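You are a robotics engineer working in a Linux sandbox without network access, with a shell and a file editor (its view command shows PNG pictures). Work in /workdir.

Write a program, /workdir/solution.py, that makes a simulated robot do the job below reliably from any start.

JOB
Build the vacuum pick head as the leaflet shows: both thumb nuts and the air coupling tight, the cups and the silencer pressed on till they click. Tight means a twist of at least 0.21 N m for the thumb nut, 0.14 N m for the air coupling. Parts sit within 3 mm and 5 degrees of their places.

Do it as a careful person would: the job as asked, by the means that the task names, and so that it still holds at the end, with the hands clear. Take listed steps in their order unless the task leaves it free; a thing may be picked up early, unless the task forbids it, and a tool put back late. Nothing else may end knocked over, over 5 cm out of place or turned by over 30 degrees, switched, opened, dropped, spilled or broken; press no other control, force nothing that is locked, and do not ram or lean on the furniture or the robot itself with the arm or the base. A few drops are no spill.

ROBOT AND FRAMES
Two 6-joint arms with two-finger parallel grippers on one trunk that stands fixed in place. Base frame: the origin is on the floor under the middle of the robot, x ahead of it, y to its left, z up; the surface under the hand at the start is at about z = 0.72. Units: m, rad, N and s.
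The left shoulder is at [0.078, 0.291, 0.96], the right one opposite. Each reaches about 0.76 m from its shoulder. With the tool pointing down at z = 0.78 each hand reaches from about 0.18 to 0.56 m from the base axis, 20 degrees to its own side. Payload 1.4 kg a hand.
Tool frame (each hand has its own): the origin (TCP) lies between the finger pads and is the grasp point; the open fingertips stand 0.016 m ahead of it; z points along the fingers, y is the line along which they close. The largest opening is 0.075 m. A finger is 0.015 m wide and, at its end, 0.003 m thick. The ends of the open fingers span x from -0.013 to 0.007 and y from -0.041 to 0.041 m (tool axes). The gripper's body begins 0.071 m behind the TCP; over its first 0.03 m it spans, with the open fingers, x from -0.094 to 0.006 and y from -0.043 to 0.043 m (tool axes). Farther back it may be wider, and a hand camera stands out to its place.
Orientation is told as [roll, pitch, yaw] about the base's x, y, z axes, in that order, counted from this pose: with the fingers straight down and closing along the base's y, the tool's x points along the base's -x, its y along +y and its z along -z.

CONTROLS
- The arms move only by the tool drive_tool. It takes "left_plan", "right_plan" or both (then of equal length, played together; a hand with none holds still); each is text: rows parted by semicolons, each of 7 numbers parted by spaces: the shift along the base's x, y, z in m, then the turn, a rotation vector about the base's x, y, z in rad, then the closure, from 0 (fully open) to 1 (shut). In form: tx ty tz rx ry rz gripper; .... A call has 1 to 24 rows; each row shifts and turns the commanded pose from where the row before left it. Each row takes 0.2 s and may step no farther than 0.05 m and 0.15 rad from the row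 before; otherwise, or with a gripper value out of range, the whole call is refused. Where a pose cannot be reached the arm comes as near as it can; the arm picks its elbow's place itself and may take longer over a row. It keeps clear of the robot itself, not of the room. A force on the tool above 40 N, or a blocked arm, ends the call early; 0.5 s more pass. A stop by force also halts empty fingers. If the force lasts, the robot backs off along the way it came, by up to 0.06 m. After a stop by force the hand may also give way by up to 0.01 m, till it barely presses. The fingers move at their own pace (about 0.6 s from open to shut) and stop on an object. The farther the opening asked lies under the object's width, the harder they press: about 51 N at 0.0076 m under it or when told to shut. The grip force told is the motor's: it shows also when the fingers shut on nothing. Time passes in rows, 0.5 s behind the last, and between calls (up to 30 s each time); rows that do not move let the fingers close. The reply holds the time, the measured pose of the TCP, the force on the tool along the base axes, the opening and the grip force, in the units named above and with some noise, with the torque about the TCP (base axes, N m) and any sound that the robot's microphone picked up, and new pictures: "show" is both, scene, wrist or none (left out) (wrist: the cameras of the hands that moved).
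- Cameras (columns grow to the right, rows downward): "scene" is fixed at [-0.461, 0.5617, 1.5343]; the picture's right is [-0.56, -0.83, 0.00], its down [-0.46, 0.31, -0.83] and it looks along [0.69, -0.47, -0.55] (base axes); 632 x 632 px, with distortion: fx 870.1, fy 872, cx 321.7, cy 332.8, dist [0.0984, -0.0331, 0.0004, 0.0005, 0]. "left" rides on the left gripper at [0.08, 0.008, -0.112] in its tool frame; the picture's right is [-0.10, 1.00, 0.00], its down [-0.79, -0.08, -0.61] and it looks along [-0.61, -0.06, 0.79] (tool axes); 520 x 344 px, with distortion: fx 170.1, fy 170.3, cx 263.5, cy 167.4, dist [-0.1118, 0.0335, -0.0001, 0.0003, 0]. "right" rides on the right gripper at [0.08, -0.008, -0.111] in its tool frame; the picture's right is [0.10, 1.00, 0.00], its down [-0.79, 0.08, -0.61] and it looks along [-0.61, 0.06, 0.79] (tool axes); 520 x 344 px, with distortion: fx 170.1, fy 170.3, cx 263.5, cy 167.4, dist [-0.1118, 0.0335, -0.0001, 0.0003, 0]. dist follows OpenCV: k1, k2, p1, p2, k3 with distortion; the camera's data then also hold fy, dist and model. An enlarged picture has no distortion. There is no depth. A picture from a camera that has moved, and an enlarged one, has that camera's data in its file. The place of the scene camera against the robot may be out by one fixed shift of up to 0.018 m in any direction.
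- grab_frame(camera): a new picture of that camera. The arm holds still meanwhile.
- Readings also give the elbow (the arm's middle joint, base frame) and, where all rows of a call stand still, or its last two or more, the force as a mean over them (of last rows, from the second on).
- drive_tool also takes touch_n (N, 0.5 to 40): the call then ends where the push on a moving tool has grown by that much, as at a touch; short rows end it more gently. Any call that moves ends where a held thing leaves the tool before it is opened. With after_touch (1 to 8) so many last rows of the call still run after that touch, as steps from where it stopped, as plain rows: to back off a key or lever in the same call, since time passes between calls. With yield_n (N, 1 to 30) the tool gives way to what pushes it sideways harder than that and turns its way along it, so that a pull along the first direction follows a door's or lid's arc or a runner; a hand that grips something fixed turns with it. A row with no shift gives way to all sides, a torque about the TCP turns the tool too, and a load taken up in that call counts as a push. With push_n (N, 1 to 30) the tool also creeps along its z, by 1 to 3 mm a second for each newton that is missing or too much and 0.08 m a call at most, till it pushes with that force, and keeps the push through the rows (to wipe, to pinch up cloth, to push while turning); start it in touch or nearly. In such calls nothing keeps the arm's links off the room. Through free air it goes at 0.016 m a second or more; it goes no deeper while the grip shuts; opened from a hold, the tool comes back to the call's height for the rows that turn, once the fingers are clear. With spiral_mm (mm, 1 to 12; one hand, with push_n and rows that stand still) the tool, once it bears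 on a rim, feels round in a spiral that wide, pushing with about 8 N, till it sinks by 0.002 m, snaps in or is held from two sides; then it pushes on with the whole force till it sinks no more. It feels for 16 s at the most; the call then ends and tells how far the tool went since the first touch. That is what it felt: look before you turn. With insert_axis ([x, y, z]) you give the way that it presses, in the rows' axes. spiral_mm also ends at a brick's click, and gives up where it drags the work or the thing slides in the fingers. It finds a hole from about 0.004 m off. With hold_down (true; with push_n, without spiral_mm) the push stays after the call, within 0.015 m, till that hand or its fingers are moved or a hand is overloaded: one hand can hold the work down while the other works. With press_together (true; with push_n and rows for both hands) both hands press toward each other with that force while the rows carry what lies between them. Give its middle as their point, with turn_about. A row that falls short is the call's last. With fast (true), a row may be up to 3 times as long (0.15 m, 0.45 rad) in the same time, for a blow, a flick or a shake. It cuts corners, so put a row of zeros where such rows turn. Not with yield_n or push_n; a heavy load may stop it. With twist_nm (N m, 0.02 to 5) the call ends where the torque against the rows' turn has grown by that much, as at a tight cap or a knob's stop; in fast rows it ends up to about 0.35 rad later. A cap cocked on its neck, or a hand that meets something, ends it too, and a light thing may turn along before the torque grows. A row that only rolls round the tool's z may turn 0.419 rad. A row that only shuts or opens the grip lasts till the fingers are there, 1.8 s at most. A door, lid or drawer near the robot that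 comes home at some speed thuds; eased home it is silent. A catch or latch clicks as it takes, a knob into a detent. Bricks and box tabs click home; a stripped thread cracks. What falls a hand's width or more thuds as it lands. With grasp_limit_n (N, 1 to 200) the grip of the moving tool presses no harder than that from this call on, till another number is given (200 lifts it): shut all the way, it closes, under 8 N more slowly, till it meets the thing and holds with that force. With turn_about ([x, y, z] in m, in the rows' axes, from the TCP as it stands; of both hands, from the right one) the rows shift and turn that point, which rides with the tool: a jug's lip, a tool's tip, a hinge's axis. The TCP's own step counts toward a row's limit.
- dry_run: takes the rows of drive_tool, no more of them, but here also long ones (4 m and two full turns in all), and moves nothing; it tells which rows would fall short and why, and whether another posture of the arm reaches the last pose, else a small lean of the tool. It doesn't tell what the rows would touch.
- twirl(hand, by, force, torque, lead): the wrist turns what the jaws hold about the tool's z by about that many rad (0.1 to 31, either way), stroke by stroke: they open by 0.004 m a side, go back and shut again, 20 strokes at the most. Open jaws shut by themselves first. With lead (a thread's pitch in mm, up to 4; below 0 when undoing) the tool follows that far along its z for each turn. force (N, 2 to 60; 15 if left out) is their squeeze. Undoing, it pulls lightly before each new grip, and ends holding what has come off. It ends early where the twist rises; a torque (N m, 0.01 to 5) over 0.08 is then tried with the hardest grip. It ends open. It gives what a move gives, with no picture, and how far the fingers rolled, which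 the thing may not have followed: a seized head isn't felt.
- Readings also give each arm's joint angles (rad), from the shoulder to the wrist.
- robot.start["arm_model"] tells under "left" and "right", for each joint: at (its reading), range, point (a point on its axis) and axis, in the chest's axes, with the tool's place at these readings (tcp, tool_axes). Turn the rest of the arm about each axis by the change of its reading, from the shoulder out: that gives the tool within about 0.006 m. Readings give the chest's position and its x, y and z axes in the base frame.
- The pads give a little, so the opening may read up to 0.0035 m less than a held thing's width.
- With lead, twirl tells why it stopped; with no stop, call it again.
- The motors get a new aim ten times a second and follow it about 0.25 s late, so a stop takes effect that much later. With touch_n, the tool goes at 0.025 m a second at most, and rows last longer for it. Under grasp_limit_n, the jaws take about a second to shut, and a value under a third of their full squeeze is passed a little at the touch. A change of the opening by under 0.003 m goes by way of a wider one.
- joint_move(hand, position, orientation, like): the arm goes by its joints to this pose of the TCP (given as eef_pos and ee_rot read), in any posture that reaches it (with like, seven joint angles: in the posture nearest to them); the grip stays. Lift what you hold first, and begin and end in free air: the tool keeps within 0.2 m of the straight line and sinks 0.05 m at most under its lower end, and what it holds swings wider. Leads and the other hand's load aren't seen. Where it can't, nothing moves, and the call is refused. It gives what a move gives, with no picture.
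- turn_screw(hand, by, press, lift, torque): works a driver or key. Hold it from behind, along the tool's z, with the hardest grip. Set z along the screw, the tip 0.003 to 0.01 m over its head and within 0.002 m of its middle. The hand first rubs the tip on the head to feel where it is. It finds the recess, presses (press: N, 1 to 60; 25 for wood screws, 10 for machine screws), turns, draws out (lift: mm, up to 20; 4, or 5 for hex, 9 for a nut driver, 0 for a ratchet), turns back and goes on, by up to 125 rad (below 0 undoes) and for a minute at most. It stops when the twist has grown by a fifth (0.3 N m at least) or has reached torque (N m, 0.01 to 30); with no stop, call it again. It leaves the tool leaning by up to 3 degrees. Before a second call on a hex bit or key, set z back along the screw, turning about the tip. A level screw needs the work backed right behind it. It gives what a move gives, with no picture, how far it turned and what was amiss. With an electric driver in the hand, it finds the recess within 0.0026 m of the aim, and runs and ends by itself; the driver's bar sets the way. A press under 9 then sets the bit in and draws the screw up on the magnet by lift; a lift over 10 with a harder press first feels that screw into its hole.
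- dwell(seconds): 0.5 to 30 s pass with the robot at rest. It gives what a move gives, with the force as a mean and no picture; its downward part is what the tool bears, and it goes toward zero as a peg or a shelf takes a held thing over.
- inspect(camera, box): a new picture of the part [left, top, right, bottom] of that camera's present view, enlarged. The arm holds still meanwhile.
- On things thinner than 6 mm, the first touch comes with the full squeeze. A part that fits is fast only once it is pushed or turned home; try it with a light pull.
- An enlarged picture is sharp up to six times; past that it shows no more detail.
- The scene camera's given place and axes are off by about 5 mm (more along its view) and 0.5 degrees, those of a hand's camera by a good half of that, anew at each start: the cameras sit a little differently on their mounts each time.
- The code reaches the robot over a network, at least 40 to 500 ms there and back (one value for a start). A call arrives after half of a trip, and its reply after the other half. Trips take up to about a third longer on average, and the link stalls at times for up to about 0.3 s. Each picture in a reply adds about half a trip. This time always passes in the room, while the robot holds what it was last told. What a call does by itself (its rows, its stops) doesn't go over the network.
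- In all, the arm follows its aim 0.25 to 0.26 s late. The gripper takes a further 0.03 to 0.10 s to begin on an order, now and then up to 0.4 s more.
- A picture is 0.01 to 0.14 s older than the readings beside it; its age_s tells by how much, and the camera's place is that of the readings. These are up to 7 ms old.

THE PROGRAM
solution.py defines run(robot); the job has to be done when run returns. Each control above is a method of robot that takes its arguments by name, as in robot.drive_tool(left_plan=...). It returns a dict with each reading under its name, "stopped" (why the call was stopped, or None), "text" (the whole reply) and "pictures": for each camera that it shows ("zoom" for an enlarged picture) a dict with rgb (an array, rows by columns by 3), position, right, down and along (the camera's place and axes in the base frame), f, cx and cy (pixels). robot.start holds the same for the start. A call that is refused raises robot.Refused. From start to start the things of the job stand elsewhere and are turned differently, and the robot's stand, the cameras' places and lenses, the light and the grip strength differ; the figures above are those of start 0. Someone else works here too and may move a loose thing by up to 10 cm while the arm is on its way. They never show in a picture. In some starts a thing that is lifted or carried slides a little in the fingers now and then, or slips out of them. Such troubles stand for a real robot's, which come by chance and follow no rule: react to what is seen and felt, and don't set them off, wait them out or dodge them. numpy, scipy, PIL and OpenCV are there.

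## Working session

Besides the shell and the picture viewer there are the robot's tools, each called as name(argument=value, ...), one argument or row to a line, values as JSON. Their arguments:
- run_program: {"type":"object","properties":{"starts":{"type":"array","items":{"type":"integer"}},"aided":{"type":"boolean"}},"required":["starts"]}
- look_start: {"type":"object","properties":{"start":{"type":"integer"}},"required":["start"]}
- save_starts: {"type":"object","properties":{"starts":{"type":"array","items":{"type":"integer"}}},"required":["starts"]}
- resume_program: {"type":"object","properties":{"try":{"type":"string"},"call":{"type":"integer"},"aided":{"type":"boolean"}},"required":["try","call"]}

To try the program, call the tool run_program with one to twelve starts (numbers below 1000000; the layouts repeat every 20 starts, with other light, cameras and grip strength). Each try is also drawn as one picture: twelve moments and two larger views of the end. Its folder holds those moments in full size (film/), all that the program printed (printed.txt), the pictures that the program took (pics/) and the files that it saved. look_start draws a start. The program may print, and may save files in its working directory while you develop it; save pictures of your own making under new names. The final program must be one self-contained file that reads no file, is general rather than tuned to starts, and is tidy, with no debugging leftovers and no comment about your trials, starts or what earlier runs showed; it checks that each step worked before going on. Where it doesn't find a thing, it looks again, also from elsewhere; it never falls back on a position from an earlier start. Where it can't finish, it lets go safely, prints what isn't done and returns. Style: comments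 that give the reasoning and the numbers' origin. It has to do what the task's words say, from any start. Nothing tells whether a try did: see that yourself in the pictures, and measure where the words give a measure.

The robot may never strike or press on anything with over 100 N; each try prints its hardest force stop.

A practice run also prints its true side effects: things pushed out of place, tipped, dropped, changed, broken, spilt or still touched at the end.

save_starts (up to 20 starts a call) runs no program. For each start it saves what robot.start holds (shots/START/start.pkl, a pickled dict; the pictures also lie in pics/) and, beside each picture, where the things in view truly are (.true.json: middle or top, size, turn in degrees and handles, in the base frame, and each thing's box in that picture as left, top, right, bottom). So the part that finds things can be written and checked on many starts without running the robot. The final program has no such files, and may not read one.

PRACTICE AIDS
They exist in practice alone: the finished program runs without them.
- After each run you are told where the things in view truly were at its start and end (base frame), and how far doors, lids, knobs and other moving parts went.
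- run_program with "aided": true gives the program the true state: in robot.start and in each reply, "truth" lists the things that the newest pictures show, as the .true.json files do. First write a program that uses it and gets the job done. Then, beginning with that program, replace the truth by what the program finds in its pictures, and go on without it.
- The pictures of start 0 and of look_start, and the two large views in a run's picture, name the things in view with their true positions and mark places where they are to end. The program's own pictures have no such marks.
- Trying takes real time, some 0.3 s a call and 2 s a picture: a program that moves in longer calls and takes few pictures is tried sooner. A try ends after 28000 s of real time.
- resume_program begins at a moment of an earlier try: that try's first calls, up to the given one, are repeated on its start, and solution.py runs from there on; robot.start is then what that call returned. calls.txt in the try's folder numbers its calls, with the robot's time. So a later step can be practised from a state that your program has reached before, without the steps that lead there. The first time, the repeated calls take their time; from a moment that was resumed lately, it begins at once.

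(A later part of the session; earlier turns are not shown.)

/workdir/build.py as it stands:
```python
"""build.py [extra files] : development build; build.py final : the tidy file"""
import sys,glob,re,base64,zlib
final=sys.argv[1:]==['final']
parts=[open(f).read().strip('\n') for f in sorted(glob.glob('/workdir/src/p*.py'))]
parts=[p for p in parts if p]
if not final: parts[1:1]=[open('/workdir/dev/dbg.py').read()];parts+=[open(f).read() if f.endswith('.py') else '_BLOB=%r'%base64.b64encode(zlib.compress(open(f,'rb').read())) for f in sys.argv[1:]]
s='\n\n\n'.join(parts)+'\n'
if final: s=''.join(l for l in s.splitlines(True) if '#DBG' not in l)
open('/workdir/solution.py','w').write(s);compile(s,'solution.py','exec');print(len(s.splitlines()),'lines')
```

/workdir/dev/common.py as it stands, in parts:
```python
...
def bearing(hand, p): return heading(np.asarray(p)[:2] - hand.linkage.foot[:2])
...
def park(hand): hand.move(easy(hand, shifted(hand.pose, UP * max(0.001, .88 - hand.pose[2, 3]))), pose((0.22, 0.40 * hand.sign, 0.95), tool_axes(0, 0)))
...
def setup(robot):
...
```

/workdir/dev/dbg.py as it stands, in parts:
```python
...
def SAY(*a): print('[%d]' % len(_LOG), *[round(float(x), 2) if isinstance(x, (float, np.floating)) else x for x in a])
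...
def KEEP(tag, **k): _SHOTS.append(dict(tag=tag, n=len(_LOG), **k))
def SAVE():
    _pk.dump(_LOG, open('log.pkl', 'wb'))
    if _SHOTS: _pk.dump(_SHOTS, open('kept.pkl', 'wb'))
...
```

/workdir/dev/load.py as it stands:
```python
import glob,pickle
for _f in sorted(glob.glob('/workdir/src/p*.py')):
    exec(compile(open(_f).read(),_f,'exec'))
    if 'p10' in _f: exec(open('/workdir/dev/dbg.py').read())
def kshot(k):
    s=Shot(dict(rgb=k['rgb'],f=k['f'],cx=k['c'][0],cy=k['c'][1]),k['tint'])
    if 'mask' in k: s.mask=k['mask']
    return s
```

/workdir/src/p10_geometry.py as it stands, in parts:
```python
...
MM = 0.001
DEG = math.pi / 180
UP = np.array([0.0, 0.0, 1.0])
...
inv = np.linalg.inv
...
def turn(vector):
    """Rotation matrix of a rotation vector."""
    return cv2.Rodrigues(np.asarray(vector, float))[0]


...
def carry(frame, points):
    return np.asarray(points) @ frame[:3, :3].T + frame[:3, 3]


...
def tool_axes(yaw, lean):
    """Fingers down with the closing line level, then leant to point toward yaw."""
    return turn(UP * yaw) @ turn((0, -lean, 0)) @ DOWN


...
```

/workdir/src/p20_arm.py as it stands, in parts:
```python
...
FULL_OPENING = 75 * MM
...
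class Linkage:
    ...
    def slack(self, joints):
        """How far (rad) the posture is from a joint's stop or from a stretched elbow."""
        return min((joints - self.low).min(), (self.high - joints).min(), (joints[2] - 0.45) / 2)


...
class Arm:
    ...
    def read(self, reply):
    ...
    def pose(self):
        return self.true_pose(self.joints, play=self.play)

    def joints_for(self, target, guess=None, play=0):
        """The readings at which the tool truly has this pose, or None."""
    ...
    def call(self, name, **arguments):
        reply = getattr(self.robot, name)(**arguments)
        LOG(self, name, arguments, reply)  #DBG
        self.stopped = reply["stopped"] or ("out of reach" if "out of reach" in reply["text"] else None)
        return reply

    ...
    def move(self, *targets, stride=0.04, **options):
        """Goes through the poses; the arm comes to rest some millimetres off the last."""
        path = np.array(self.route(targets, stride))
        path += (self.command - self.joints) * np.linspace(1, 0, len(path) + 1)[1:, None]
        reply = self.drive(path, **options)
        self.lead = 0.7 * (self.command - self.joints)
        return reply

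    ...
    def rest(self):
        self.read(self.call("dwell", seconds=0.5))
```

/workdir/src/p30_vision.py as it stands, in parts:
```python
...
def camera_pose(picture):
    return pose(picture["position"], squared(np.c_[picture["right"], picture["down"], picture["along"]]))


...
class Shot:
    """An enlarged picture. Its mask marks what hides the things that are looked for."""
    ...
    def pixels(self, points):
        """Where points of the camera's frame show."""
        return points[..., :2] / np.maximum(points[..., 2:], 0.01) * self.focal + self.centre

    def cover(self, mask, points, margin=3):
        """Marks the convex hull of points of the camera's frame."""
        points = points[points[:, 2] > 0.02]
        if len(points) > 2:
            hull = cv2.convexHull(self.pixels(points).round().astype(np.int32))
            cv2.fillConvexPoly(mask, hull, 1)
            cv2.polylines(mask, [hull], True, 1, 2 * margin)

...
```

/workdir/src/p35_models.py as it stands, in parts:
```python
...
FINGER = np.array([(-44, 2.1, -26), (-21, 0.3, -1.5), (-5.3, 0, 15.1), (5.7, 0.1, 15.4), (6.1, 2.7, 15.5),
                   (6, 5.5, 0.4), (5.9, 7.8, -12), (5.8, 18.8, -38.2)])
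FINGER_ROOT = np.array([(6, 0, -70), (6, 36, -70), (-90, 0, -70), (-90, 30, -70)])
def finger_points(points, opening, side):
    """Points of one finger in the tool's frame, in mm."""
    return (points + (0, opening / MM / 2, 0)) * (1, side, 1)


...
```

run_program(
  starts=[6,19,13,11,9,2],
  aided=true,
)

```text
start 6: the program ran to its end; ended at 91 s after 89 calls; force stops 0; side effects: none; picture: runs/025_start6/film.png
truly, at the start (base frame, m): vacuum manifold middle [0.516, -0.057, 0.749], turned 85.0 degrees; brass stem middle [0.366, 0.24, 0.759], turned -108.0 degrees; brass stem middle [0.351, 0.192, 0.759], turned -108.0 degrees; brass stem middle [0.414, 0.224, 0.759], turned -108.0 degrees; brass stem middle [0.449, 0.189, 0.74], turned -75.0 degrees; brass stem middle [0.461, 0.209, 0.759], turned -108.0 degrees; brass stem middle [0.446, 0.161, 0.759], turned -108.0 degrees; keeper plate middle [0.416, -0.042, 0.74], turned -89.0 degrees; suction cup middle [0.43, -0.273, 0.744], turned -92.0 degrees; suction cup middle [0.429, -0.323, 0.744], turned -92.0 degrees; suction cup middle [0.48, -0.274, 0.744], turned -92.0 degrees; suction cup middle [0.479, -0.324, 0.744], turned -92.0 degrees; suction cup middle [0.53, -0.276, 0.744], turned -92.0 degrees; suction cup middle [0.529, -0.326, 0.744], turned -92.0 degrees; thumb nut middle [0.58, -0.277, 0.739], turned -92.0 degrees; thumb nut middle [0.579, -0.327, 0.739], turned -92.0 degrees
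truly, at the end (base frame, m): vacuum manifold middle [0.516, -0.057, 0.749], turned 85.0 degrees; brass stem middle [0.366, 0.24, 0.759], turned -108.0 degrees; brass stem middle [0.351, 0.192, 0.759], turned -108.0 degrees; brass stem middle [0.414, 0.224, 0.759], turned -108.0 degrees; brass stem middle [0.449, 0.189, 0.74], turned -75.0 degrees; brass stem middle [0.461, 0.209, 0.759], turned -108.0 degrees; brass stem middle [0.446, 0.161, 0.759], turned -108.0 degrees; keeper plate middle [0.416, -0.042, 0.74], turned -89.0 degrees; suction cup middle [0.43, -0.273, 0.744], turned -92.0 degrees; suction cup middle [0.429, -0.323, 0.744], turned -92.0 degrees; suction cup middle [0.48, -0.274, 0.744], turned -92.0 degrees; suction cup middle [0.479, -0.324, 0.744], turned -92.0 degrees; suction cup middle [0.53, -0.276, 0.744], turned -92.0 degrees; suction cup middle [0.529, -0.326, 0.744], turned -92.0 degrees; thumb nut middle [0.58, -0.277, 0.739], turned -92.0 degrees; thumb nut middle [0.579, -0.327, 0.739], turned -92.0 degrees
[8] eye 233/1.00 [ 2.19  0.29 -3.9   0.03  2.27 -3.86]
[10] search 0.56 [ 0.52 -0.04  1.48]
[31] eye 239/1.00 [ 1.69  1.81 -0.52  1.43  0.56 -2.58]
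[47] manifold [479.91 -52.7   84.95] [490.1  -54.73 754.  ] 85.0

start 19: the program ran to its end; ended at 99 s after 89 calls; force stops 0; side effects: none; picture: runs/025_start19/film.png
truly, at the start (base frame, m): vacuum manifold middle [0.522, 0.06, 0.749], turned -91.0 degrees; brass stem middle [0.445, 0.307, 0.759], turned -87.0 degrees; brass stem middle [0.447, 0.257, 0.759], turned -87.0 degrees; brass stem middle [0.494, 0.31, 0.759], turned -87.0 degrees; brass stem middle [0.463, 0.151, 0.729], turned -105.0 degrees; brass stem middle [0.544, 0.313, 0.759], turned -87.0 degrees; brass stem middle [0.547, 0.263, 0.759], turned -87.0 degrees; keeper plate middle [0.36, 0.109, 0.74], turned -98.0 degrees; suction cup middle [0.329, -0.213, 0.744], turned -114.0 degrees; suction cup middle [0.308, -0.259, 0.744], turned -114.0 degrees; suction cup middle [0.374, -0.233, 0.744], turned -114.0 degrees; suction cup middle [0.354, -0.279, 0.744], turned -114.0 degrees; suction cup middle [0.42, -0.253, 0.744], turned -114.0 degrees; suction cup middle [0.394, -0.285, 0.744], turned -153.0 degrees; thumb nut middle [0.466, -0.274, 0.739], turned -114.0 degrees; thumb nut middle [0.445, -0.319, 0.739], turned -114.0 degrees
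truly, at the end (base frame, m): vacuum manifold middle [0.522, 0.06, 0.749], turned -91.0 degrees; brass stem middle [0.445, 0.307, 0.759], turned -87.0 degrees; brass stem middle [0.447, 0.257, 0.759], turned -87.0 degrees; brass stem middle [0.494, 0.31, 0.759], turned -87.0 degrees; brass stem middle [0.463, 0.151, 0.729], turned -105.0 degrees; brass stem middle [0.544, 0.313, 0.759], turned -87.0 degrees; brass stem middle [0.547, 0.263, 0.759], turned -87.0 degrees; keeper plate middle [0.36, 0.109, 0.74], turned -98.0 degrees; suction cup middle [0.329, -0.213, 0.744], turned -114.0 degrees; suction cup middle [0.308, -0.259, 0.744], turned -114.0 degrees; suction cup middle [0.374, -0.233, 0.744], turned -114.0 degrees; suction cup middle [0.354, -0.279, 0.744], turned -114.0 degrees; suction cup middle [0.42, -0.253, 0.744], turned -114.0 degrees; suction cup middle [0.394, -0.285, 0.744], turned -153.0 degrees; thumb nut middle [0.466, -0.274, 0.739], turned -114.0 degrees; thumb nut middle [0.445, -0.319, 0.739], turned -114.0 degrees
[8] eye 242/1.00 [-0.28 -1.32  2.19 -2.55  0.36 -2.36]
[10] search 0.42 [ 0.57  0.11 -1.57]
[31] eye 235/1.00 [-1.44 -0.95  0.44 -0.98 -4.81  3.  ]
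[47] manifold [537.8   70.34 -89.81] [548.    59.55 754.  ] -91.0

start 13: the program ran to its end; ended at 90 s after 89 calls; force stops 0; side effects: none; picture: runs/025_start13/film.png
truly, at the start (base frame, m): vacuum manifold middle [0.478, 0.029, 0.749], turned 86.0 degrees; brass stem middle [0.352, 0.302, 0.759], turned -59.0 degrees; brass stem middle [0.378, 0.259, 0.759], turned -59.0 degrees; brass stem middle [0.395, 0.328, 0.759], turned -59.0 degrees; brass stem middle [0.42, 0.285, 0.759], turned -59.0 degrees; brass stem middle [0.437, 0.354, 0.759], turned -59.0 degrees; brass stem middle [0.47, 0.325, 0.759], turned -36.0 degrees; keeper plate middle [0.288, 0.002, 0.74], turned -86.0 degrees; suction cup middle [0.381, -0.188, 0.744], turned -106.0 degrees; suction cup middle [0.367, -0.236, 0.744], turned -106.0 degrees; suction cup middle [0.441, -0.226, 0.741], turned -131.0 degrees; suction cup middle [0.415, -0.25, 0.744], turned -106.0 degrees; suction cup middle [0.477, -0.215, 0.744], turned -106.0 degrees; suction cup middle [0.463, -0.263, 0.744], turned -106.0 degrees; thumb nut middle [0.525, -0.229, 0.739], turned -106.0 degrees; thumb nut middle [0.512, -0.277, 0.739], turned -106.0 degrees
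truly, at the end (base frame, m): vacuum manifold middle [0.478, 0.029, 0.749], turned 86.0 degrees; brass stem middle [0.352, 0.302, 0.759], turned -59.0 degrees; brass stem middle [0.378, 0.259, 0.759], turned -59.0 degrees; brass stem middle [0.395, 0.328, 0.759], turned -59.0 degrees; brass stem middle [0.42, 0.285, 0.759], turned -59.0 degrees; brass stem middle [0.437, 0.354, 0.759], turned -59.0 degrees; brass stem middle [0.47, 0.325, 0.759], turned -36.0 degrees; keeper plate middle [0.288, 0.002, 0.74], turned -86.0 degrees; suction cup middle [0.381, -0.188, 0.744], turned -106.0 degrees; suction cup middle [0.367, -0.236, 0.744], turned -106.0 degrees; suction cup middle [0.441, -0.226, 0.741], turned -131.0 degrees; suction cup middle [0.415, -0.25, 0.744], turned -106.0 degrees; suction cup middle [0.477, -0.215, 0.744], turned -106.0 degrees; suction cup middle [0.463, -0.263, 0.744], turned -106.0 degrees; thumb nut middle [0.525, -0.229, 0.739], turned -106.0 degrees; thumb nut middle [0.512, -0.277, 0.739], turned -106.0 degrees
[8] eye 241/1.00 [ 0.78  0.04  1.4  -3.22  6.91  1.02]
[10] search 0.65 [0.44 0.03 1.48]
[31] eye 233/1.00 [-2.58  1.55 -0.8   1.82 -3.3   7.36]
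[47] manifold [459.07  24.76  84.95] [452.06  30.81 754.  ] 86.0

start 11: the program ran to its end; ended at 96 s after 89 calls; force stops 0; side effects: none; picture: runs/025_start11/film.png
truly, at the start (base frame, m): vacuum manifold middle [0.583, 0.031, 0.749], turned 111.0 degrees; brass stem middle [0.454, 0.363, 0.759], turned -120.0 degrees; brass stem middle [0.428, 0.32, 0.759], turned -120.0 degrees; brass stem middle [0.497, 0.338, 0.759], turned -120.0 degrees; brass stem middle [0.472, 0.295, 0.759], turned -120.0 degrees; brass stem middle [0.54, 0.313, 0.759], turned -120.0 degrees; brass stem middle [0.495, 0.265, 0.759], turned -106.0 degrees; keeper plate middle [0.425, 0.023, 0.74], turned -89.0 degrees; suction cup middle [0.519, -0.27, 0.744], turned -73.0 degrees; suction cup middle [0.533, -0.318, 0.744], turned -73.0 degrees; suction cup middle [0.567, -0.256, 0.744], turned -73.0 degrees; suction cup middle [0.581, -0.304, 0.744], turned -73.0 degrees; suction cup middle [0.615, -0.241, 0.744], turned -73.0 degrees; suction cup middle [0.629, -0.289, 0.744], turned -73.0 degrees; thumb nut middle [0.663, -0.227, 0.739], turned -73.0 degrees; thumb nut middle [0.677, -0.275, 0.739], turned -73.0 degrees
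truly, at the end (base frame, m): vacuum manifold middle [0.583, 0.031, 0.749], turned 111.0 degrees; brass stem middle [0.454, 0.363, 0.759], turned -120.0 degrees; brass stem middle [0.428, 0.32, 0.759], turned -120.0 degrees; brass stem middle [0.497, 0.338, 0.759], turned -120.0 degrees; brass stem middle [0.472, 0.295, 0.759], turned -120.0 degrees; brass stem middle [0.54, 0.313, 0.759], turned -120.0 degrees; brass stem middle [0.495, 0.265, 0.759], turned -106.0 degrees; keeper plate middle [0.425, 0.023, 0.74], turned -89.0 degrees; suction cup middle [0.519, -0.27, 0.744], turned -73.0 degrees; suction cup middle [0.533, -0.318, 0.744], turned -73.0 degrees; suction cup middle [0.567, -0.256, 0.744], turned -73.0 degrees; suction cup middle [0.581, -0.304, 0.744], turned -73.0 degrees; suction cup middle [0.615, -0.241, 0.744], turned -73.0 degrees; suction cup middle [0.629, -0.289, 0.744], turned -73.0 degrees; thumb nut middle [0.663, -0.227, 0.739], turned -73.0 degrees; thumb nut middle [0.677, -0.275, 0.739], turned -73.0 degrees
[8] eye 241/1.00 [1.4  0.67 0.67 1.25 3.1  0.98]
[10] search 0.65 [0.56 0.01 1.92]
[31] eye 228/1.00 [ 1.49 -0.57 -7.54  0.32  1.48  3.04]
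[47] manifold [559.43  15.59 110.01] [558.73  21.68 754.  ] 111.0

start 9: the program ran to its end; ended at 94 s after 89 calls; force stops 0; side effects: none; picture: runs/025_start9/film.png
truly, at the start (base frame, m): vacuum manifold middle [0.526, -0.011, 0.749], turned -71.0 degrees; brass stem middle [0.533, 0.27, 0.759], turned -88.0 degrees; brass stem middle [0.535, 0.221, 0.759], turned -88.0 degrees; brass stem middle [0.583, 0.273, 0.759], turned -88.0 degrees; brass stem middle [0.585, 0.223, 0.759], turned -88.0 degrees; brass stem middle [0.633, 0.275, 0.759], turned -88.0 degrees; brass stem middle [0.635, 0.225, 0.759], turned -88.0 degrees; keeper plate middle [0.376, 0.063, 0.74], turned -78.0 degrees; suction cup middle [0.373, -0.295, 0.744], turned -83.0 degrees; suction cup middle [0.379, -0.345, 0.744], turned -83.0 degrees; suction cup middle [0.423, -0.289, 0.744], turned -83.0 degrees; suction cup middle [0.429, -0.339, 0.744], turned -83.0 degrees; suction cup middle [0.473, -0.283, 0.744], turned -83.0 degrees; suction cup middle [0.479, -0.333, 0.744], turned -83.0 degrees; thumb nut middle [0.522, -0.277, 0.739], turned -83.0 degrees; thumb nut middle [0.528, -0.327, 0.739], turned -83.0 degrees
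truly, at the end (base frame, m): vacuum manifold middle [0.526, -0.011, 0.749], turned -71.0 degrees; brass stem middle [0.533, 0.27, 0.759], turned -88.0 degrees; brass stem middle [0.535, 0.221, 0.759], turned -88.0 degrees; brass stem middle [0.583, 0.273, 0.759], turned -88.0 degrees; brass stem middle [0.585, 0.223, 0.759], turned -88.0 degrees; brass stem middle [0.633, 0.275, 0.759], turned -88.0 degrees; brass stem middle [0.635, 0.225, 0.759], turned -88.0 degrees; keeper plate middle [0.376, 0.063, 0.74], turned -78.0 degrees; suction cup middle [0.373, -0.295, 0.744], turned -83.0 degrees; suction cup middle [0.379, -0.345, 0.744], turned -83.0 degrees; suction cup middle [0.423, -0.289, 0.744], turned -83.0 degrees; suction cup middle [0.429, -0.339, 0.744], turned -83.0 degrees; suction cup middle [0.473, -0.283, 0.744], turned -83.0 degrees; suction cup middle [0.479, -0.333, 0.744], turned -83.0 degrees; thumb nut middle [0.522, -0.277, 0.739], turned -83.0 degrees; thumb nut middle [0.528, -0.327, 0.739], turned -83.0 degrees
[8] eye 233/1.00 [-0.88  1.7  -1.23  2.57  0.51 -0.82]
[10] search 0.58 [ 0.57  0.01 -1.22]
[31] eye 242/1.00 [-3.48 -2.95  5.85  0.25 -2.3   7.66]
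[47] manifold [540.51  -2.84 -71.53] [550.58  -2.54 754.  ] -71.0

start 2: the program ran to its end; ended at 97 s after 89 calls; force stops 0; side effects: none; picture: runs/025_start2/film.png
truly, at the start (base frame, m): vacuum manifold middle [0.422, 0.02, 0.749], turned -107.0 degrees; brass stem middle [0.317, 0.26, 0.759], turned -89.0 degrees; brass stem middle [0.318, 0.21, 0.759], turned -89.0 degrees; brass stem middle [0.367, 0.261, 0.759], turned -89.0 degrees; brass stem middle [0.385, 0.218, 0.759], turned -169.0 degrees; brass stem middle [0.417, 0.262, 0.759], turned -89.0 degrees; brass stem middle [0.418, 0.212, 0.759], turned -89.0 degrees; keeper plate middle [0.243, 0.059, 0.74], turned -89.0 degrees; suction cup middle [0.254, -0.202, 0.744], turned -121.0 degrees; suction cup middle [0.229, -0.245, 0.744], turned -121.0 degrees; suction cup middle [0.297, -0.228, 0.744], turned -121.0 degrees; suction cup middle [0.271, -0.271, 0.744], turned -121.0 degrees; suction cup middle [0.34, -0.254, 0.744], turned -121.0 degrees; suction cup middle [0.3, -0.302, 0.744], turned -153.0 degrees; thumb nut middle [0.383, -0.279, 0.739], turned -121.0 degrees; thumb nut middle [0.357, -0.322, 0.739], turned -121.0 degrees
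truly, at the end (base frame, m): vacuum manifold middle [0.422, 0.02, 0.749], turned -107.0 degrees; brass stem middle [0.317, 0.26, 0.759], turned -89.0 degrees; brass stem middle [0.318, 0.21, 0.759], turned -89.0 degrees; brass stem middle [0.367, 0.261, 0.759], turned -89.0 degrees; brass stem middle [0.385, 0.218, 0.759], turned -169.0 degrees; brass stem middle [0.417, 0.262, 0.759], turned -89.0 degrees; brass stem middle [0.418, 0.212, 0.759], turned -89.0 degrees; keeper plate middle [0.243, 0.059, 0.74], turned -89.0 degrees; suction cup middle [0.254, -0.202, 0.744], turned -121.0 degrees; suction cup middle [0.229, -0.245, 0.744], turned -121.0 degrees; suction cup middle [0.297, -0.228, 0.744], turned -121.0 degrees; suction cup middle [0.271, -0.271, 0.744], turned -121.0 degrees; suction cup middle [0.34, -0.254, 0.744], turned -121.0 degrees; suction cup middle [0.3, -0.302, 0.744], turned -153.0 degrees; thumb nut middle [0.383, -0.279, 0.739], turned -121.0 degrees; thumb nut middle [0.357, -0.322, 0.739], turned -121.0 degrees
[8] eye 236/1.00 [-0.52  1.69 -1.13 -7.49 -1.41  3.15]
[10] search 0.64 [ 0.46  0.02 -1.92]
[31] eye 237/0.99 [-2.04 -2.67  2.62  0.04 -1.7  11.33]
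[47] manifold [ 444.01   10.24 -107.66] [446.86  12.4  754.  ] -107.0
```

```bash
cd /workdir && ls -la --time-style=full-iso runs/025_start*/printed.txt | cut -c30- && python3 - <<'E'
import pickle,cv2,numpy as np
K=[k for k in pickle.load(open('/workdir/runs/025_start19/kept.pkl','rb')) if k['tag']=='tile']
print(K[0]['rgb'].shape,K[0]['f'],K[0]['c'],K[1]['c'])
I=[cv2.resize(k['rgb'][...,::-1],(400,265),interpolation=cv2.INTER_AREA) for k in K]
cv2.imwrite('view/o.jpg',np.vstack([np.hstack(I[i:i+4]) for i in range(0,20,4)]),[1,90])
E
```

```text
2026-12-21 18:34:44.237184967 +0000 runs/025_start11/printed.txt
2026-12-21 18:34:45.709061625 +0000 runs/025_start13/printed.txt
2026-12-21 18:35:15.406006233 +0000 runs/025_start19/printed.txt
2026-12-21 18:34:45.597061630 +0000 runs/025_start2/printed.txt
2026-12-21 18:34:42.421061773 +0000 runs/025_start6/printed.txt
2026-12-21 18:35:10.345060519 +0000 runs/025_start9/printed.txt
(347, 520, 3) 382.2 [518.9 378.8] [  3.8 378.9]
```

View /workdir/view/o.jpg

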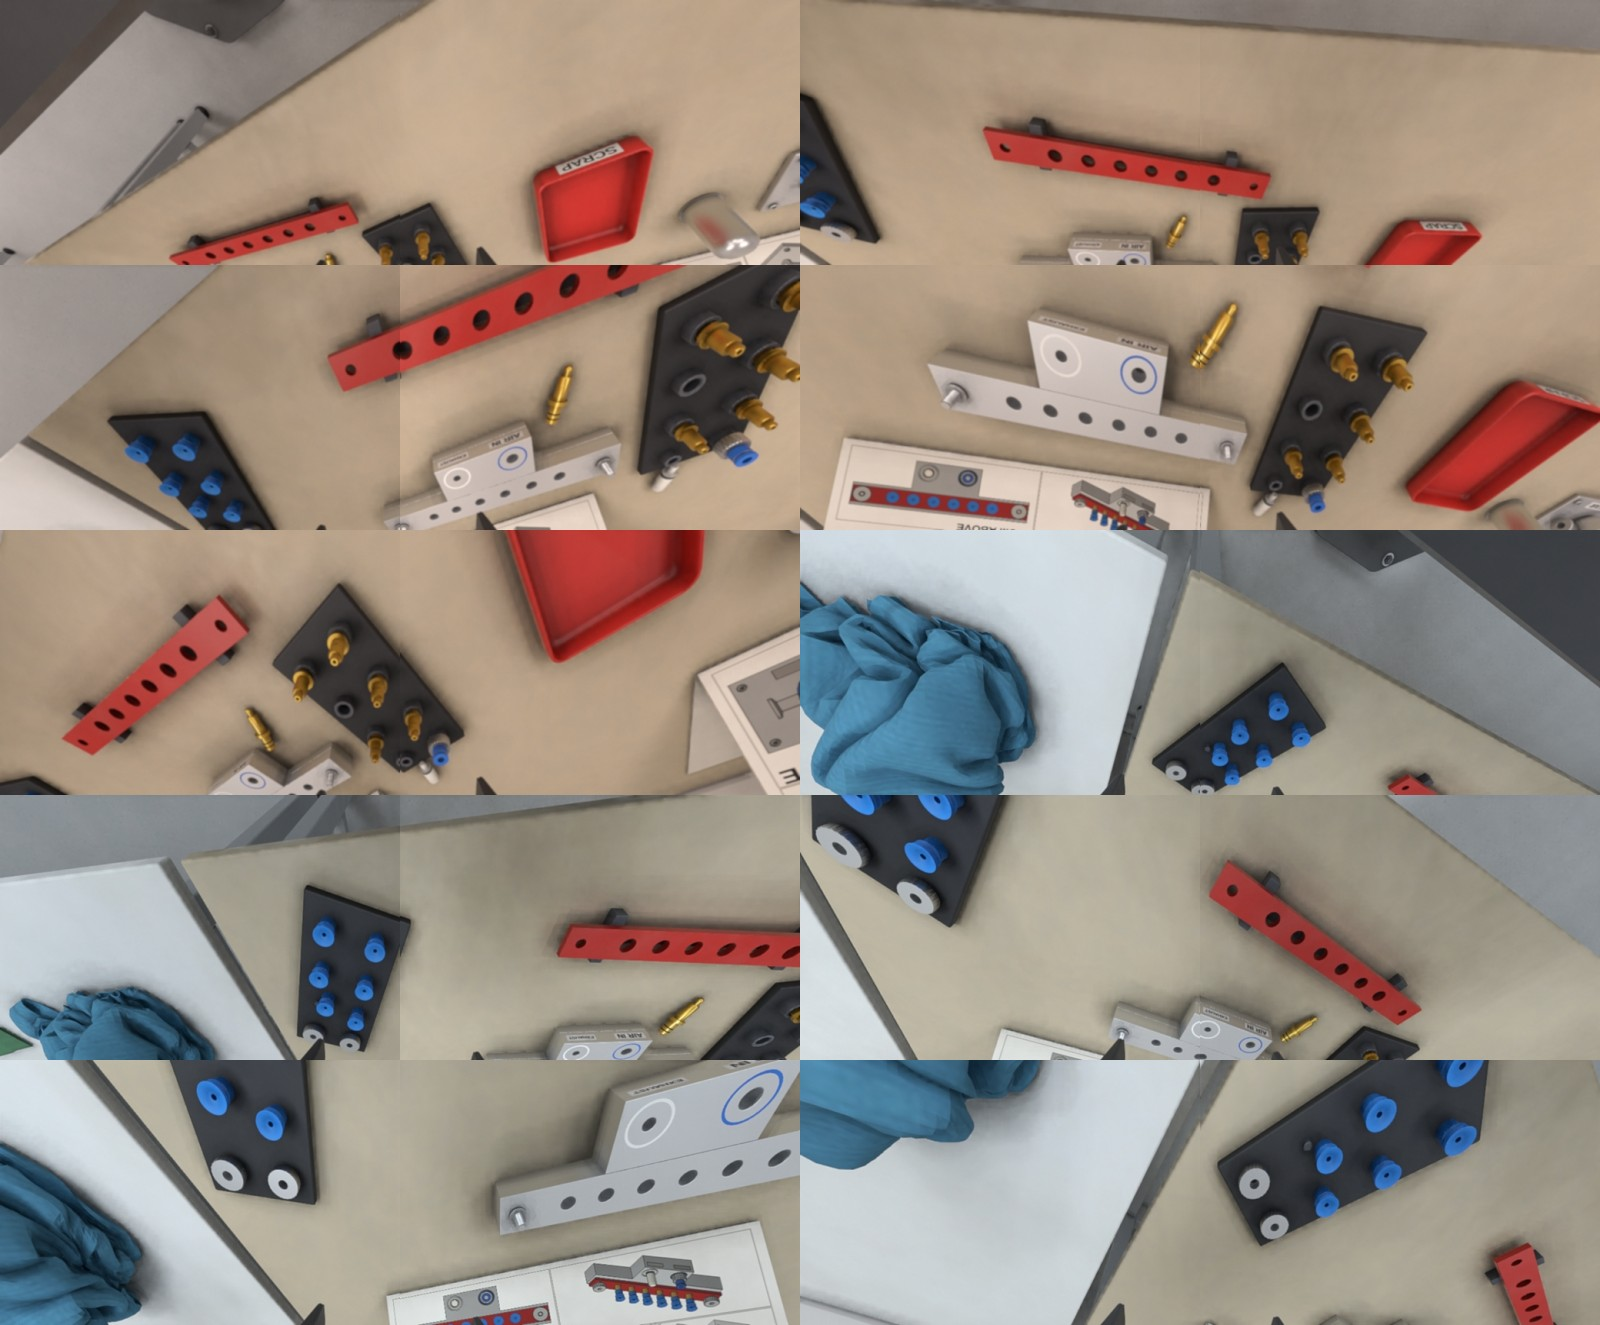

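```bash
cd /workdir && cat > dev/sv.py <<'E'
exec(open('/workdir/dev/load.py').read())
import json
def tiles(run):
    K=[k for k in pickle.load(open(f'/workdir/runs/{run}/kept.pkl','rb')) if k['tag']=='tile']
    out=[]
    for k in K:
        s=kshot(k); s.camera=k['camera']; s.tint=k['tint']; out.append(s)
    return out,K[0]['manifold'],K[0]['off']
def truths(run):
    L=pickle.load(open(f'/workdir/runs/{run}/log.pkl','rb'))
    s=int(run.split('start')[1])%20
    return pickle.load(open(f'/workdir/shots/{s}/start.pkl','rb'))['truth']
E
cat > /tmp/a.py <<'E'
exec(open('/workdir/dev/sv.py').read())
for run in ['025_start19','025_start6','025_start11','025_start13']:
    S,M,off=tiles(run); T=truths(run)
    print(run, S[0].tint, S[-1].tint)
    for nm,dz,dr in (('stem',.008,0),('cup',.003,0),('nut',.008,.009),('keeper',.004,0),('manifold',.005,.045)):
        V=[]
        for s in S:
            rel=s.rgb/s.tint; b=rel.mean(2); c=rel/b[...,None].clip(.02); be=(np.abs(c-1).max(2)<.06)&(b>.5); ex=np.median(b[be]) if be.mean()>.05 else 1
            for t in T:
                if nm in t['name'] and t['tilt']<10:
                    p=s.pixels(carry(inv(s.camera)@off,np.array(t['centre'])+(0,dr,dz))).round().astype(int)
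                    if 0<=p[0]<520 and 0<=p[1]<347: V.append(np.r_[b[p[1],p[0]]/ex,c[p[1],p[0]],ex])
        print('  ',nm,len(V),*np.percentile(V,[15,50,85],axis=0))
E
python3 /tmp/a.py
```

```text
Traceback (most recent call last):
  File "/tmp/a.py", line 3, in <module>
    S,M,off=tiles(run); T=truths(run)
                          ~~~~~~^^^^^
  File "<string>", line 12, in truths
KeyError: 'truth'
```

```bash
cd /workdir && python3 - <<'E'
s=open('dev/sv.py').read()
s=s[:s.index('def truths')]+'''def truths(run):
    s=int(run.split('start')[1])%20; T={}
    for f in glob.glob(f'/workdir/shots/{s}/pics/*.true.json'):
        d=json.load(open(f))
        for t in (d if isinstance(d,list) else d['things']): T[(t['name'],*t['centre'])]=t
    return list(T.values())
'''
open('dev/sv.py','w').write(s)
E
python3 /tmp/a.py; python3 - <<'E'
exec(open('/workdir/dev/sv.py').read())
print(set(t['name'] for s in range(20) for t in truths('start%d'%s)))
L=pickle.load(open('/workdir/runs/025_start19/log.pkl','rb'))
print(set(t['name'] for l in L for t in l['reply'].get('truth') or []))
E
```

```text
025_start19 [187. 164. 140.] [142. 135. 120.]
   stem 18 [0.45 1.44 1.08 0.4  0.92] [0.51 1.47 1.1  0.43 0.93] [0.53 1.5  1.11 0.46 0.95]
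   cup 29 [0.45 0.32 0.84 1.7  0.86] [0.73 0.36 0.9  1.77 1.13] [0.79 0.4  0.91 1.81 1.14]
   nut 11 [0.46 0.89 0.97 1.06 1.12] [0.96 0.9  0.98 1.12 1.14] [1.06 0.95 0.99 1.13 1.3 ]
   keeper 7 [0.53 1.7  0.57 0.6  0.93] [0.61 1.76 0.6  0.64 0.95] [0.63 1.82 0.62 0.69 1.13]
   manifold 5 [1.21 0.9  0.97 1.11 0.92] [1.22 0.92 0.97 1.11 0.94] [1.23 0.92 0.98 1.13 1.08]
025_start6 [169. 156. 139.] [172. 155. 131.]
   stem 27 [0.36 1.37 1.1  0.38 0.94] [0.41 1.43 1.12 0.46 1.01] [0.48 1.49 1.14 0.51 1.08]
   cup 30 [0.45 0.31 0.84 1.68 1.01] [0.56 0.37 0.87 1.78 1.04] [0.76 0.41 0.9  1.83 1.11]
   nut 6 [0.95 0.91 0.97 1.1  1.03] [0.97 0.92 0.97 1.11 1.05] [1.01 0.92 0.98 1.11 1.08]
   keeper 6 [0.53 1.71 0.57 0.59 0.91] [0.61 1.79 0.59 0.62 0.94] [0.66 1.84 0.62 0.67 1.02]
   manifold 4 [1.14 0.9  0.97 1.12 0.99] [1.21 0.9  0.97 1.12 1.02] [1.35 0.91 0.98 1.12 1.07]
025_start11 [166. 154. 135.] [131. 124. 111.]
   stem 22 [0.37 1.4  1.1  0.4  0.93] [0.45 1.43 1.12 0.45 0.98] [0.49 1.49 1.12 0.48 1.07]
   cup 20 [0.42 0.31 0.84 1.74 1.01] [0.54 0.33 0.86 1.78 1.07] [0.65 0.39 0.9  1.84 1.16]
   nut 4 [0.91 0.91 0.97 1.11 0.97] [0.93 0.92 0.98 1.11 1.01] [0.97 0.92 0.98 1.11 1.1 ]
   keeper 6 [0.47 1.78 0.52 0.53 0.92] [0.58 1.79 0.59 0.63 0.94] [0.61 1.94 0.59 0.63 1.08]
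   manifold 3 [1.06 0.91 0.98 1.1  0.92] [1.15 0.92 0.98 1.11 0.92] [1.19 0.92 0.98 1.11 0.93]
025_start13 [155. 145. 127.] [135. 127. 112.]
   stem 27 [0.4  1.42 1.11 0.42 0.93] [0.45 1.44 1.12 0.44 0.97] [0.53 1.46 1.13 0.47 1.06]
   cup 28 [0.34 0.25 0.82 1.75 0.98] [0.53 0.34 0.86 1.8  1.06] [0.8  0.38 0.9  1.93 1.19]
   nut 7 [0.96 0.91 0.97 1.1  1.05] [1.07 0.91 0.97 1.11 1.07] [1.09 0.93 0.98 1.12 1.2 ]
   keeper 8 [0.39 1.65 0.56 0.65 0.95] [0.58 1.72 0.62 0.68 0.98] [0.65 1.79 0.65 0.7  1.06]
   manifold 7 [1.17 0.9  0.97 1.12 0.95] [1.25 0.91 0.97 1.12 0.99] [1.33 0.92 0.97 1.13 1.03]
{'vacuum manifold', 'suction cup', 'thumb nut', 'brass stem', 'keeper plate'}
{'vacuum manifold', 'suction cup', 'thumb nut', 'brass stem', 'keeper plate'}
```

```bash
cd /workdir && cat > /tmp/a.py <<'E'
exec(open('/workdir/dev/sv.py').read())
rows=[]
for run in ['025_start19','025_start6','025_start11','025_start13','025_start9','025_start2']:
    S,M,off=tiles(run); T=truths(run)
    P=np.array([t['centre'] for t in T if 'stem' in t['name']]); yaw=np.median([t['yaw'] for t in T if 'stem' in t['name']])*DEG+90*DEG
    p=np.median(P,0)+.1*np.array([np.cos(yaw),np.sin(yaw),0]); I=[]
    for s in S:
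        q=s.pixels(carry(inv(s.camera)@off,p))
        if 10<q[0]<510 and 10<q[1]<340: I.append(cv2.resize(cv2.getRectSubPix(s.rgb,(130,100),tuple(q)),(325,250),interpolation=cv2.INTER_CUBIC)[...,::-1])
    rows.append(np.hstack((I+[0*I[0]]*5)[:5]))
cv2.imwrite('view/o.jpg',np.vstack(rows),[1,90])
E
python3 /tmp/a.py
```

```text
Traceback (most recent call last):
  File "/tmp/a.py", line 10, in <module>
    rows.append(np.hstack((I+[0*I[0]]*5)[:5]))
                                ~^^^
IndexError: list index out of range
```

View /workdir/view/o.jpg

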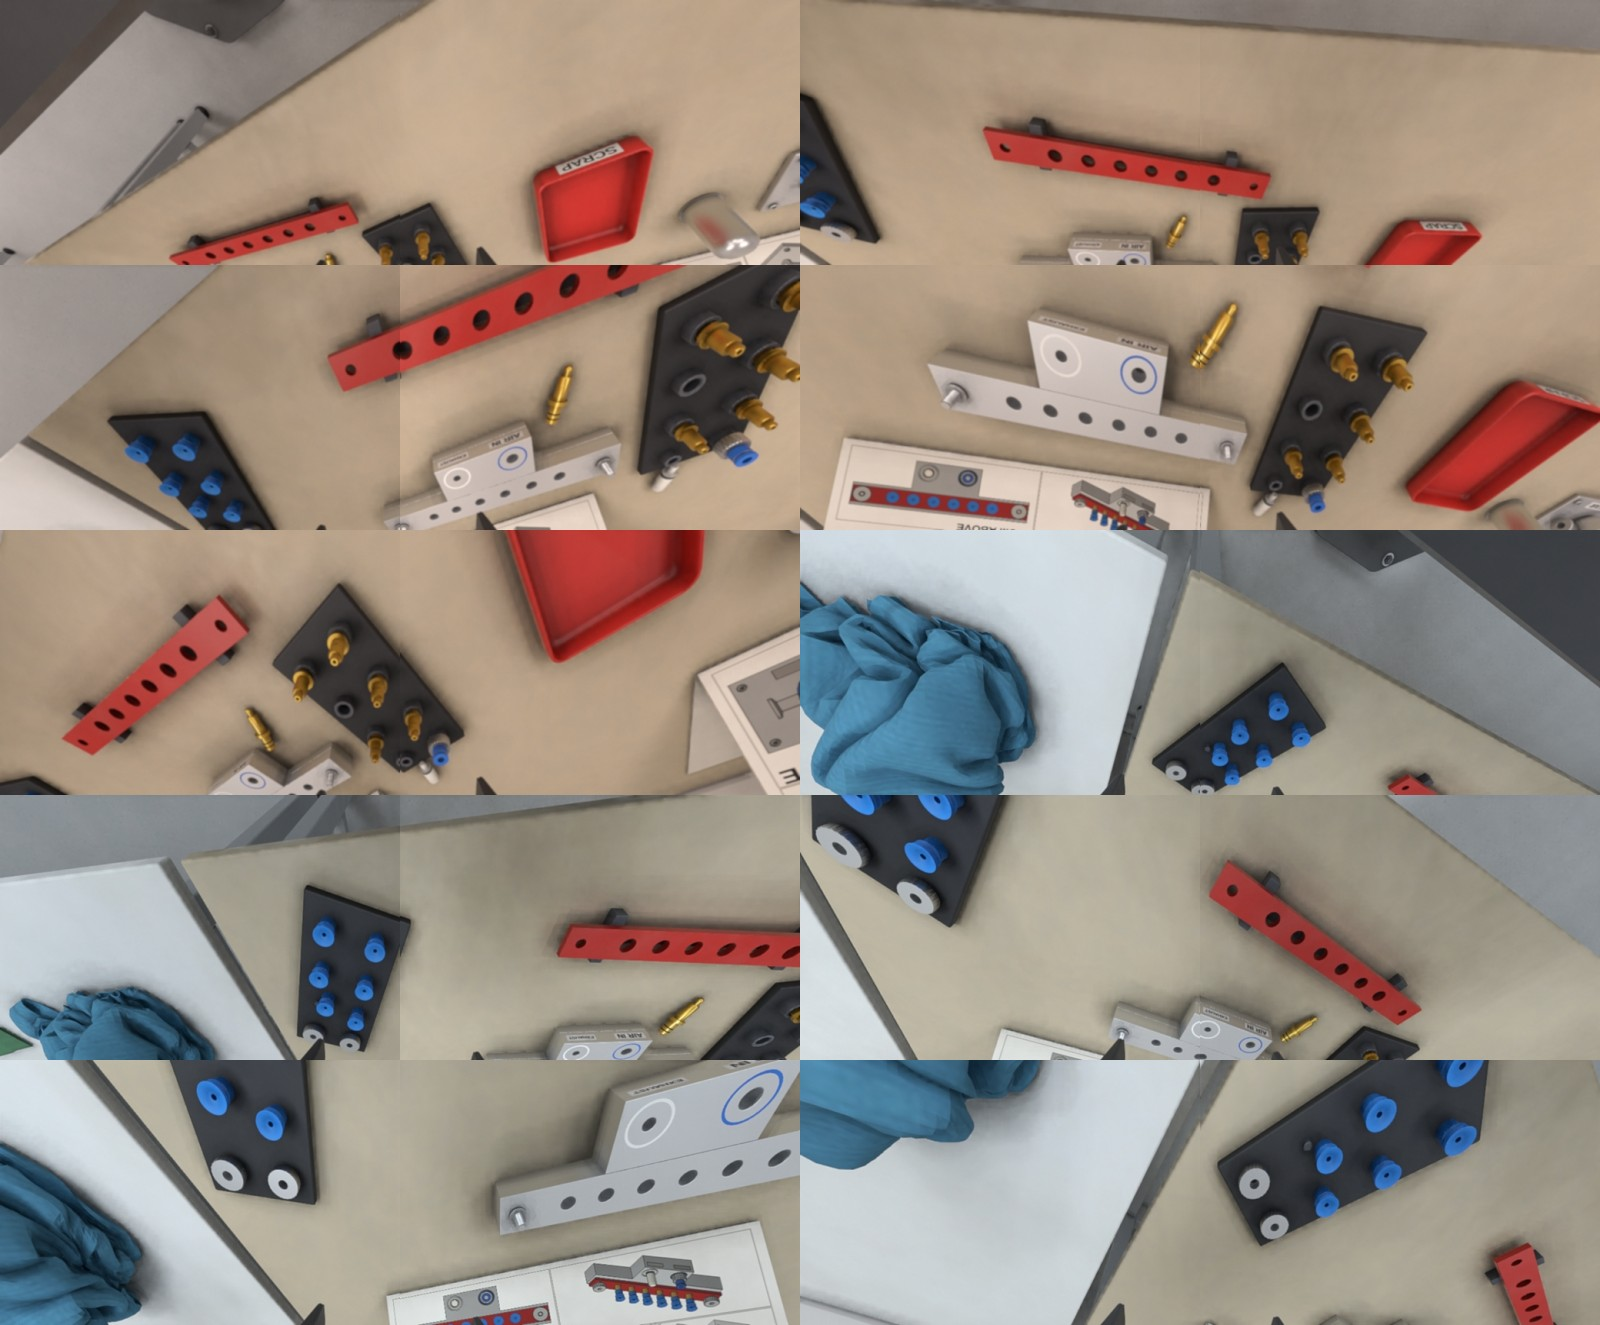

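```bash
cd /workdir && sed -i 's/(I+\[0\*I\[0\]\]\*5)/(I+[np.zeros((250,325,3),np.uint8)]*5)/; s/\[:5\]/[:4]/' /tmp/a.py && python3 /tmp/a.py
```

```text
(no output)
```

View /workdir/view/o.jpg

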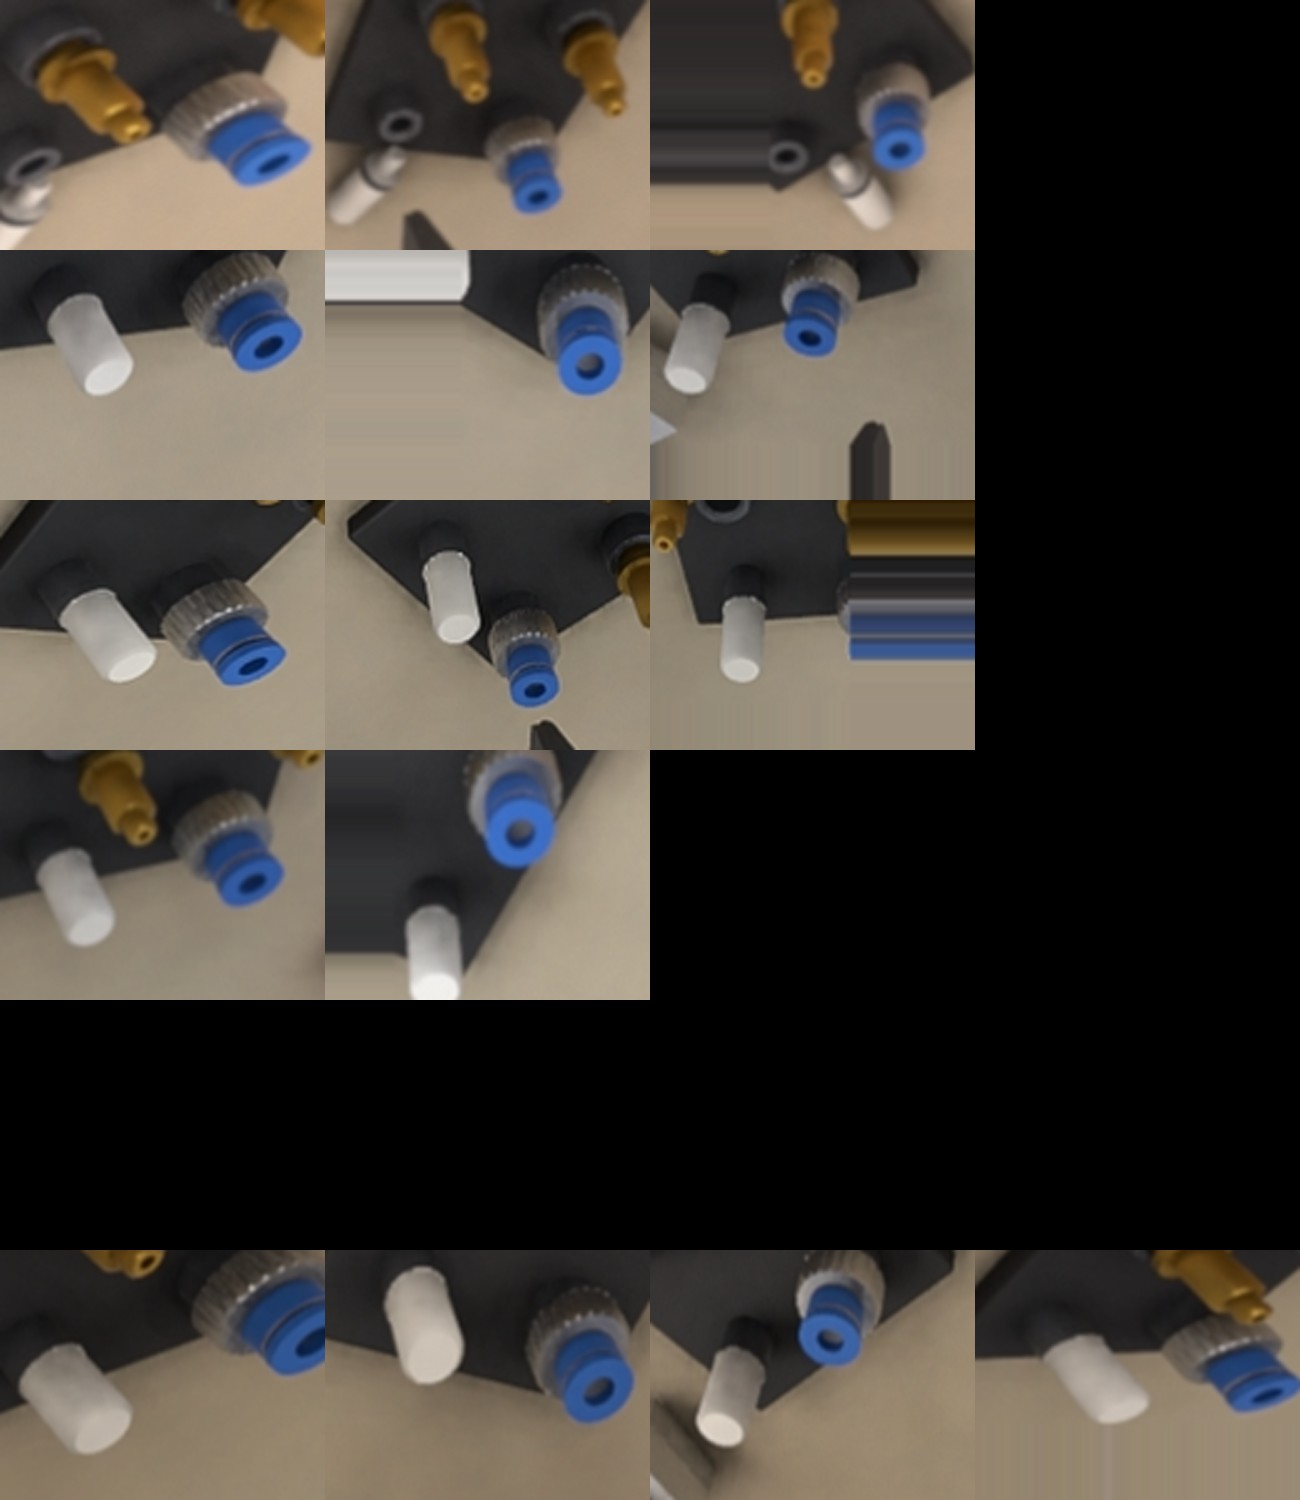

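```bash
cd /workdir && cat > dev/e20.py <<'E'
def aimed(h, p, swing, tilt, dist=.36):
    yaw = bearing(h, p) + swing
    for extra in np.arange(0, 25, 4) * DEG:
        t = tilt + extra; A = tool_axes(yaw, t - 15 * DEG)
        eye = p + dist * (UP * math.cos(t) - math.sin(t) * np.array([math.cos(yaw), math.sin(yaw), 0]))
        T = pose(eye - A @ h.eye[:3, 3], A); q = h.joints_for(T)
        if q is not None and h.linkage.slack(q) > .03: return T
def run(robot):
    try:
        W, L, R = setup(robot)
        for h, spots in ((L, [(.37, .27), (.58, .27), (.37, 0)]), (R, [(.37, -.27), (.58, -.27), (.53, 0)])):
            for x, y in spots:
                for sw, tilt in ((-40, 30), (0, 20), (40, 30)):
                    T = aimed(h, np.array((x, y, .735)), sw * DEG * h.sign, tilt * DEG)
                    if T is None: SAY('no', x, y, sw); continue
                    h.move(T, opening=FULL_OPENING); h.rest()
                    s = Shot(h.call('inspect', camera=h.side, box=[153, 10, 373, 156])['pictures']['zoom'], h.tint)
                    for side in (-1, 1):
                        for corners in (np.vstack([FINGER[:7], FINGER_ROOT[[0, 2]]]), np.vstack([FINGER[6:], FINGER_ROOT])):
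                            s.cover(s.mask, carry(inv(h.eye), finger_points(corners, h.opening, side) * MM))
                    KEEP('tile', rgb=s.rgb, f=s.focal, c=s.centre, mask=s.mask, tint=h.tint, camera=h.camera, side=h.side, manifold=W.belief.manifold, off=W.off)
            park(h)
        if abs(W.belief.mean[30] - .446) < .015 and abs(W.belief.mean[32] + 92 * DEG) < .05:
            for A in (turn((-.56 * -.58, -.83 * -.58, 0)) @ tool_axes(56 * DEG, 0), tool_axes(-34 * DEG, 20 * DEG)):
                R.move(pose((.36, -.12, .95), A), opening=.03); R.rest()
                pic = robot.start['pictures']['scene']; c = carry(inv(camera_pose(pic)), carry(R.pose, (0, 0, -.08))); u = c[:2] / c[2] * pic['f'] + (pic['cx'], pic['cy'])
                z = R.call('inspect', camera='scene', box=[int(v) for v in (*(u - 120), *(u + 120))])['pictures']['zoom']
                KEEP('hand', pic=z, tool=R.pose, eye=R.eye)
    finally: SAVE()
E
python3 build.py dev/common.py dev/e20.py
```

```text
1179 lines
```

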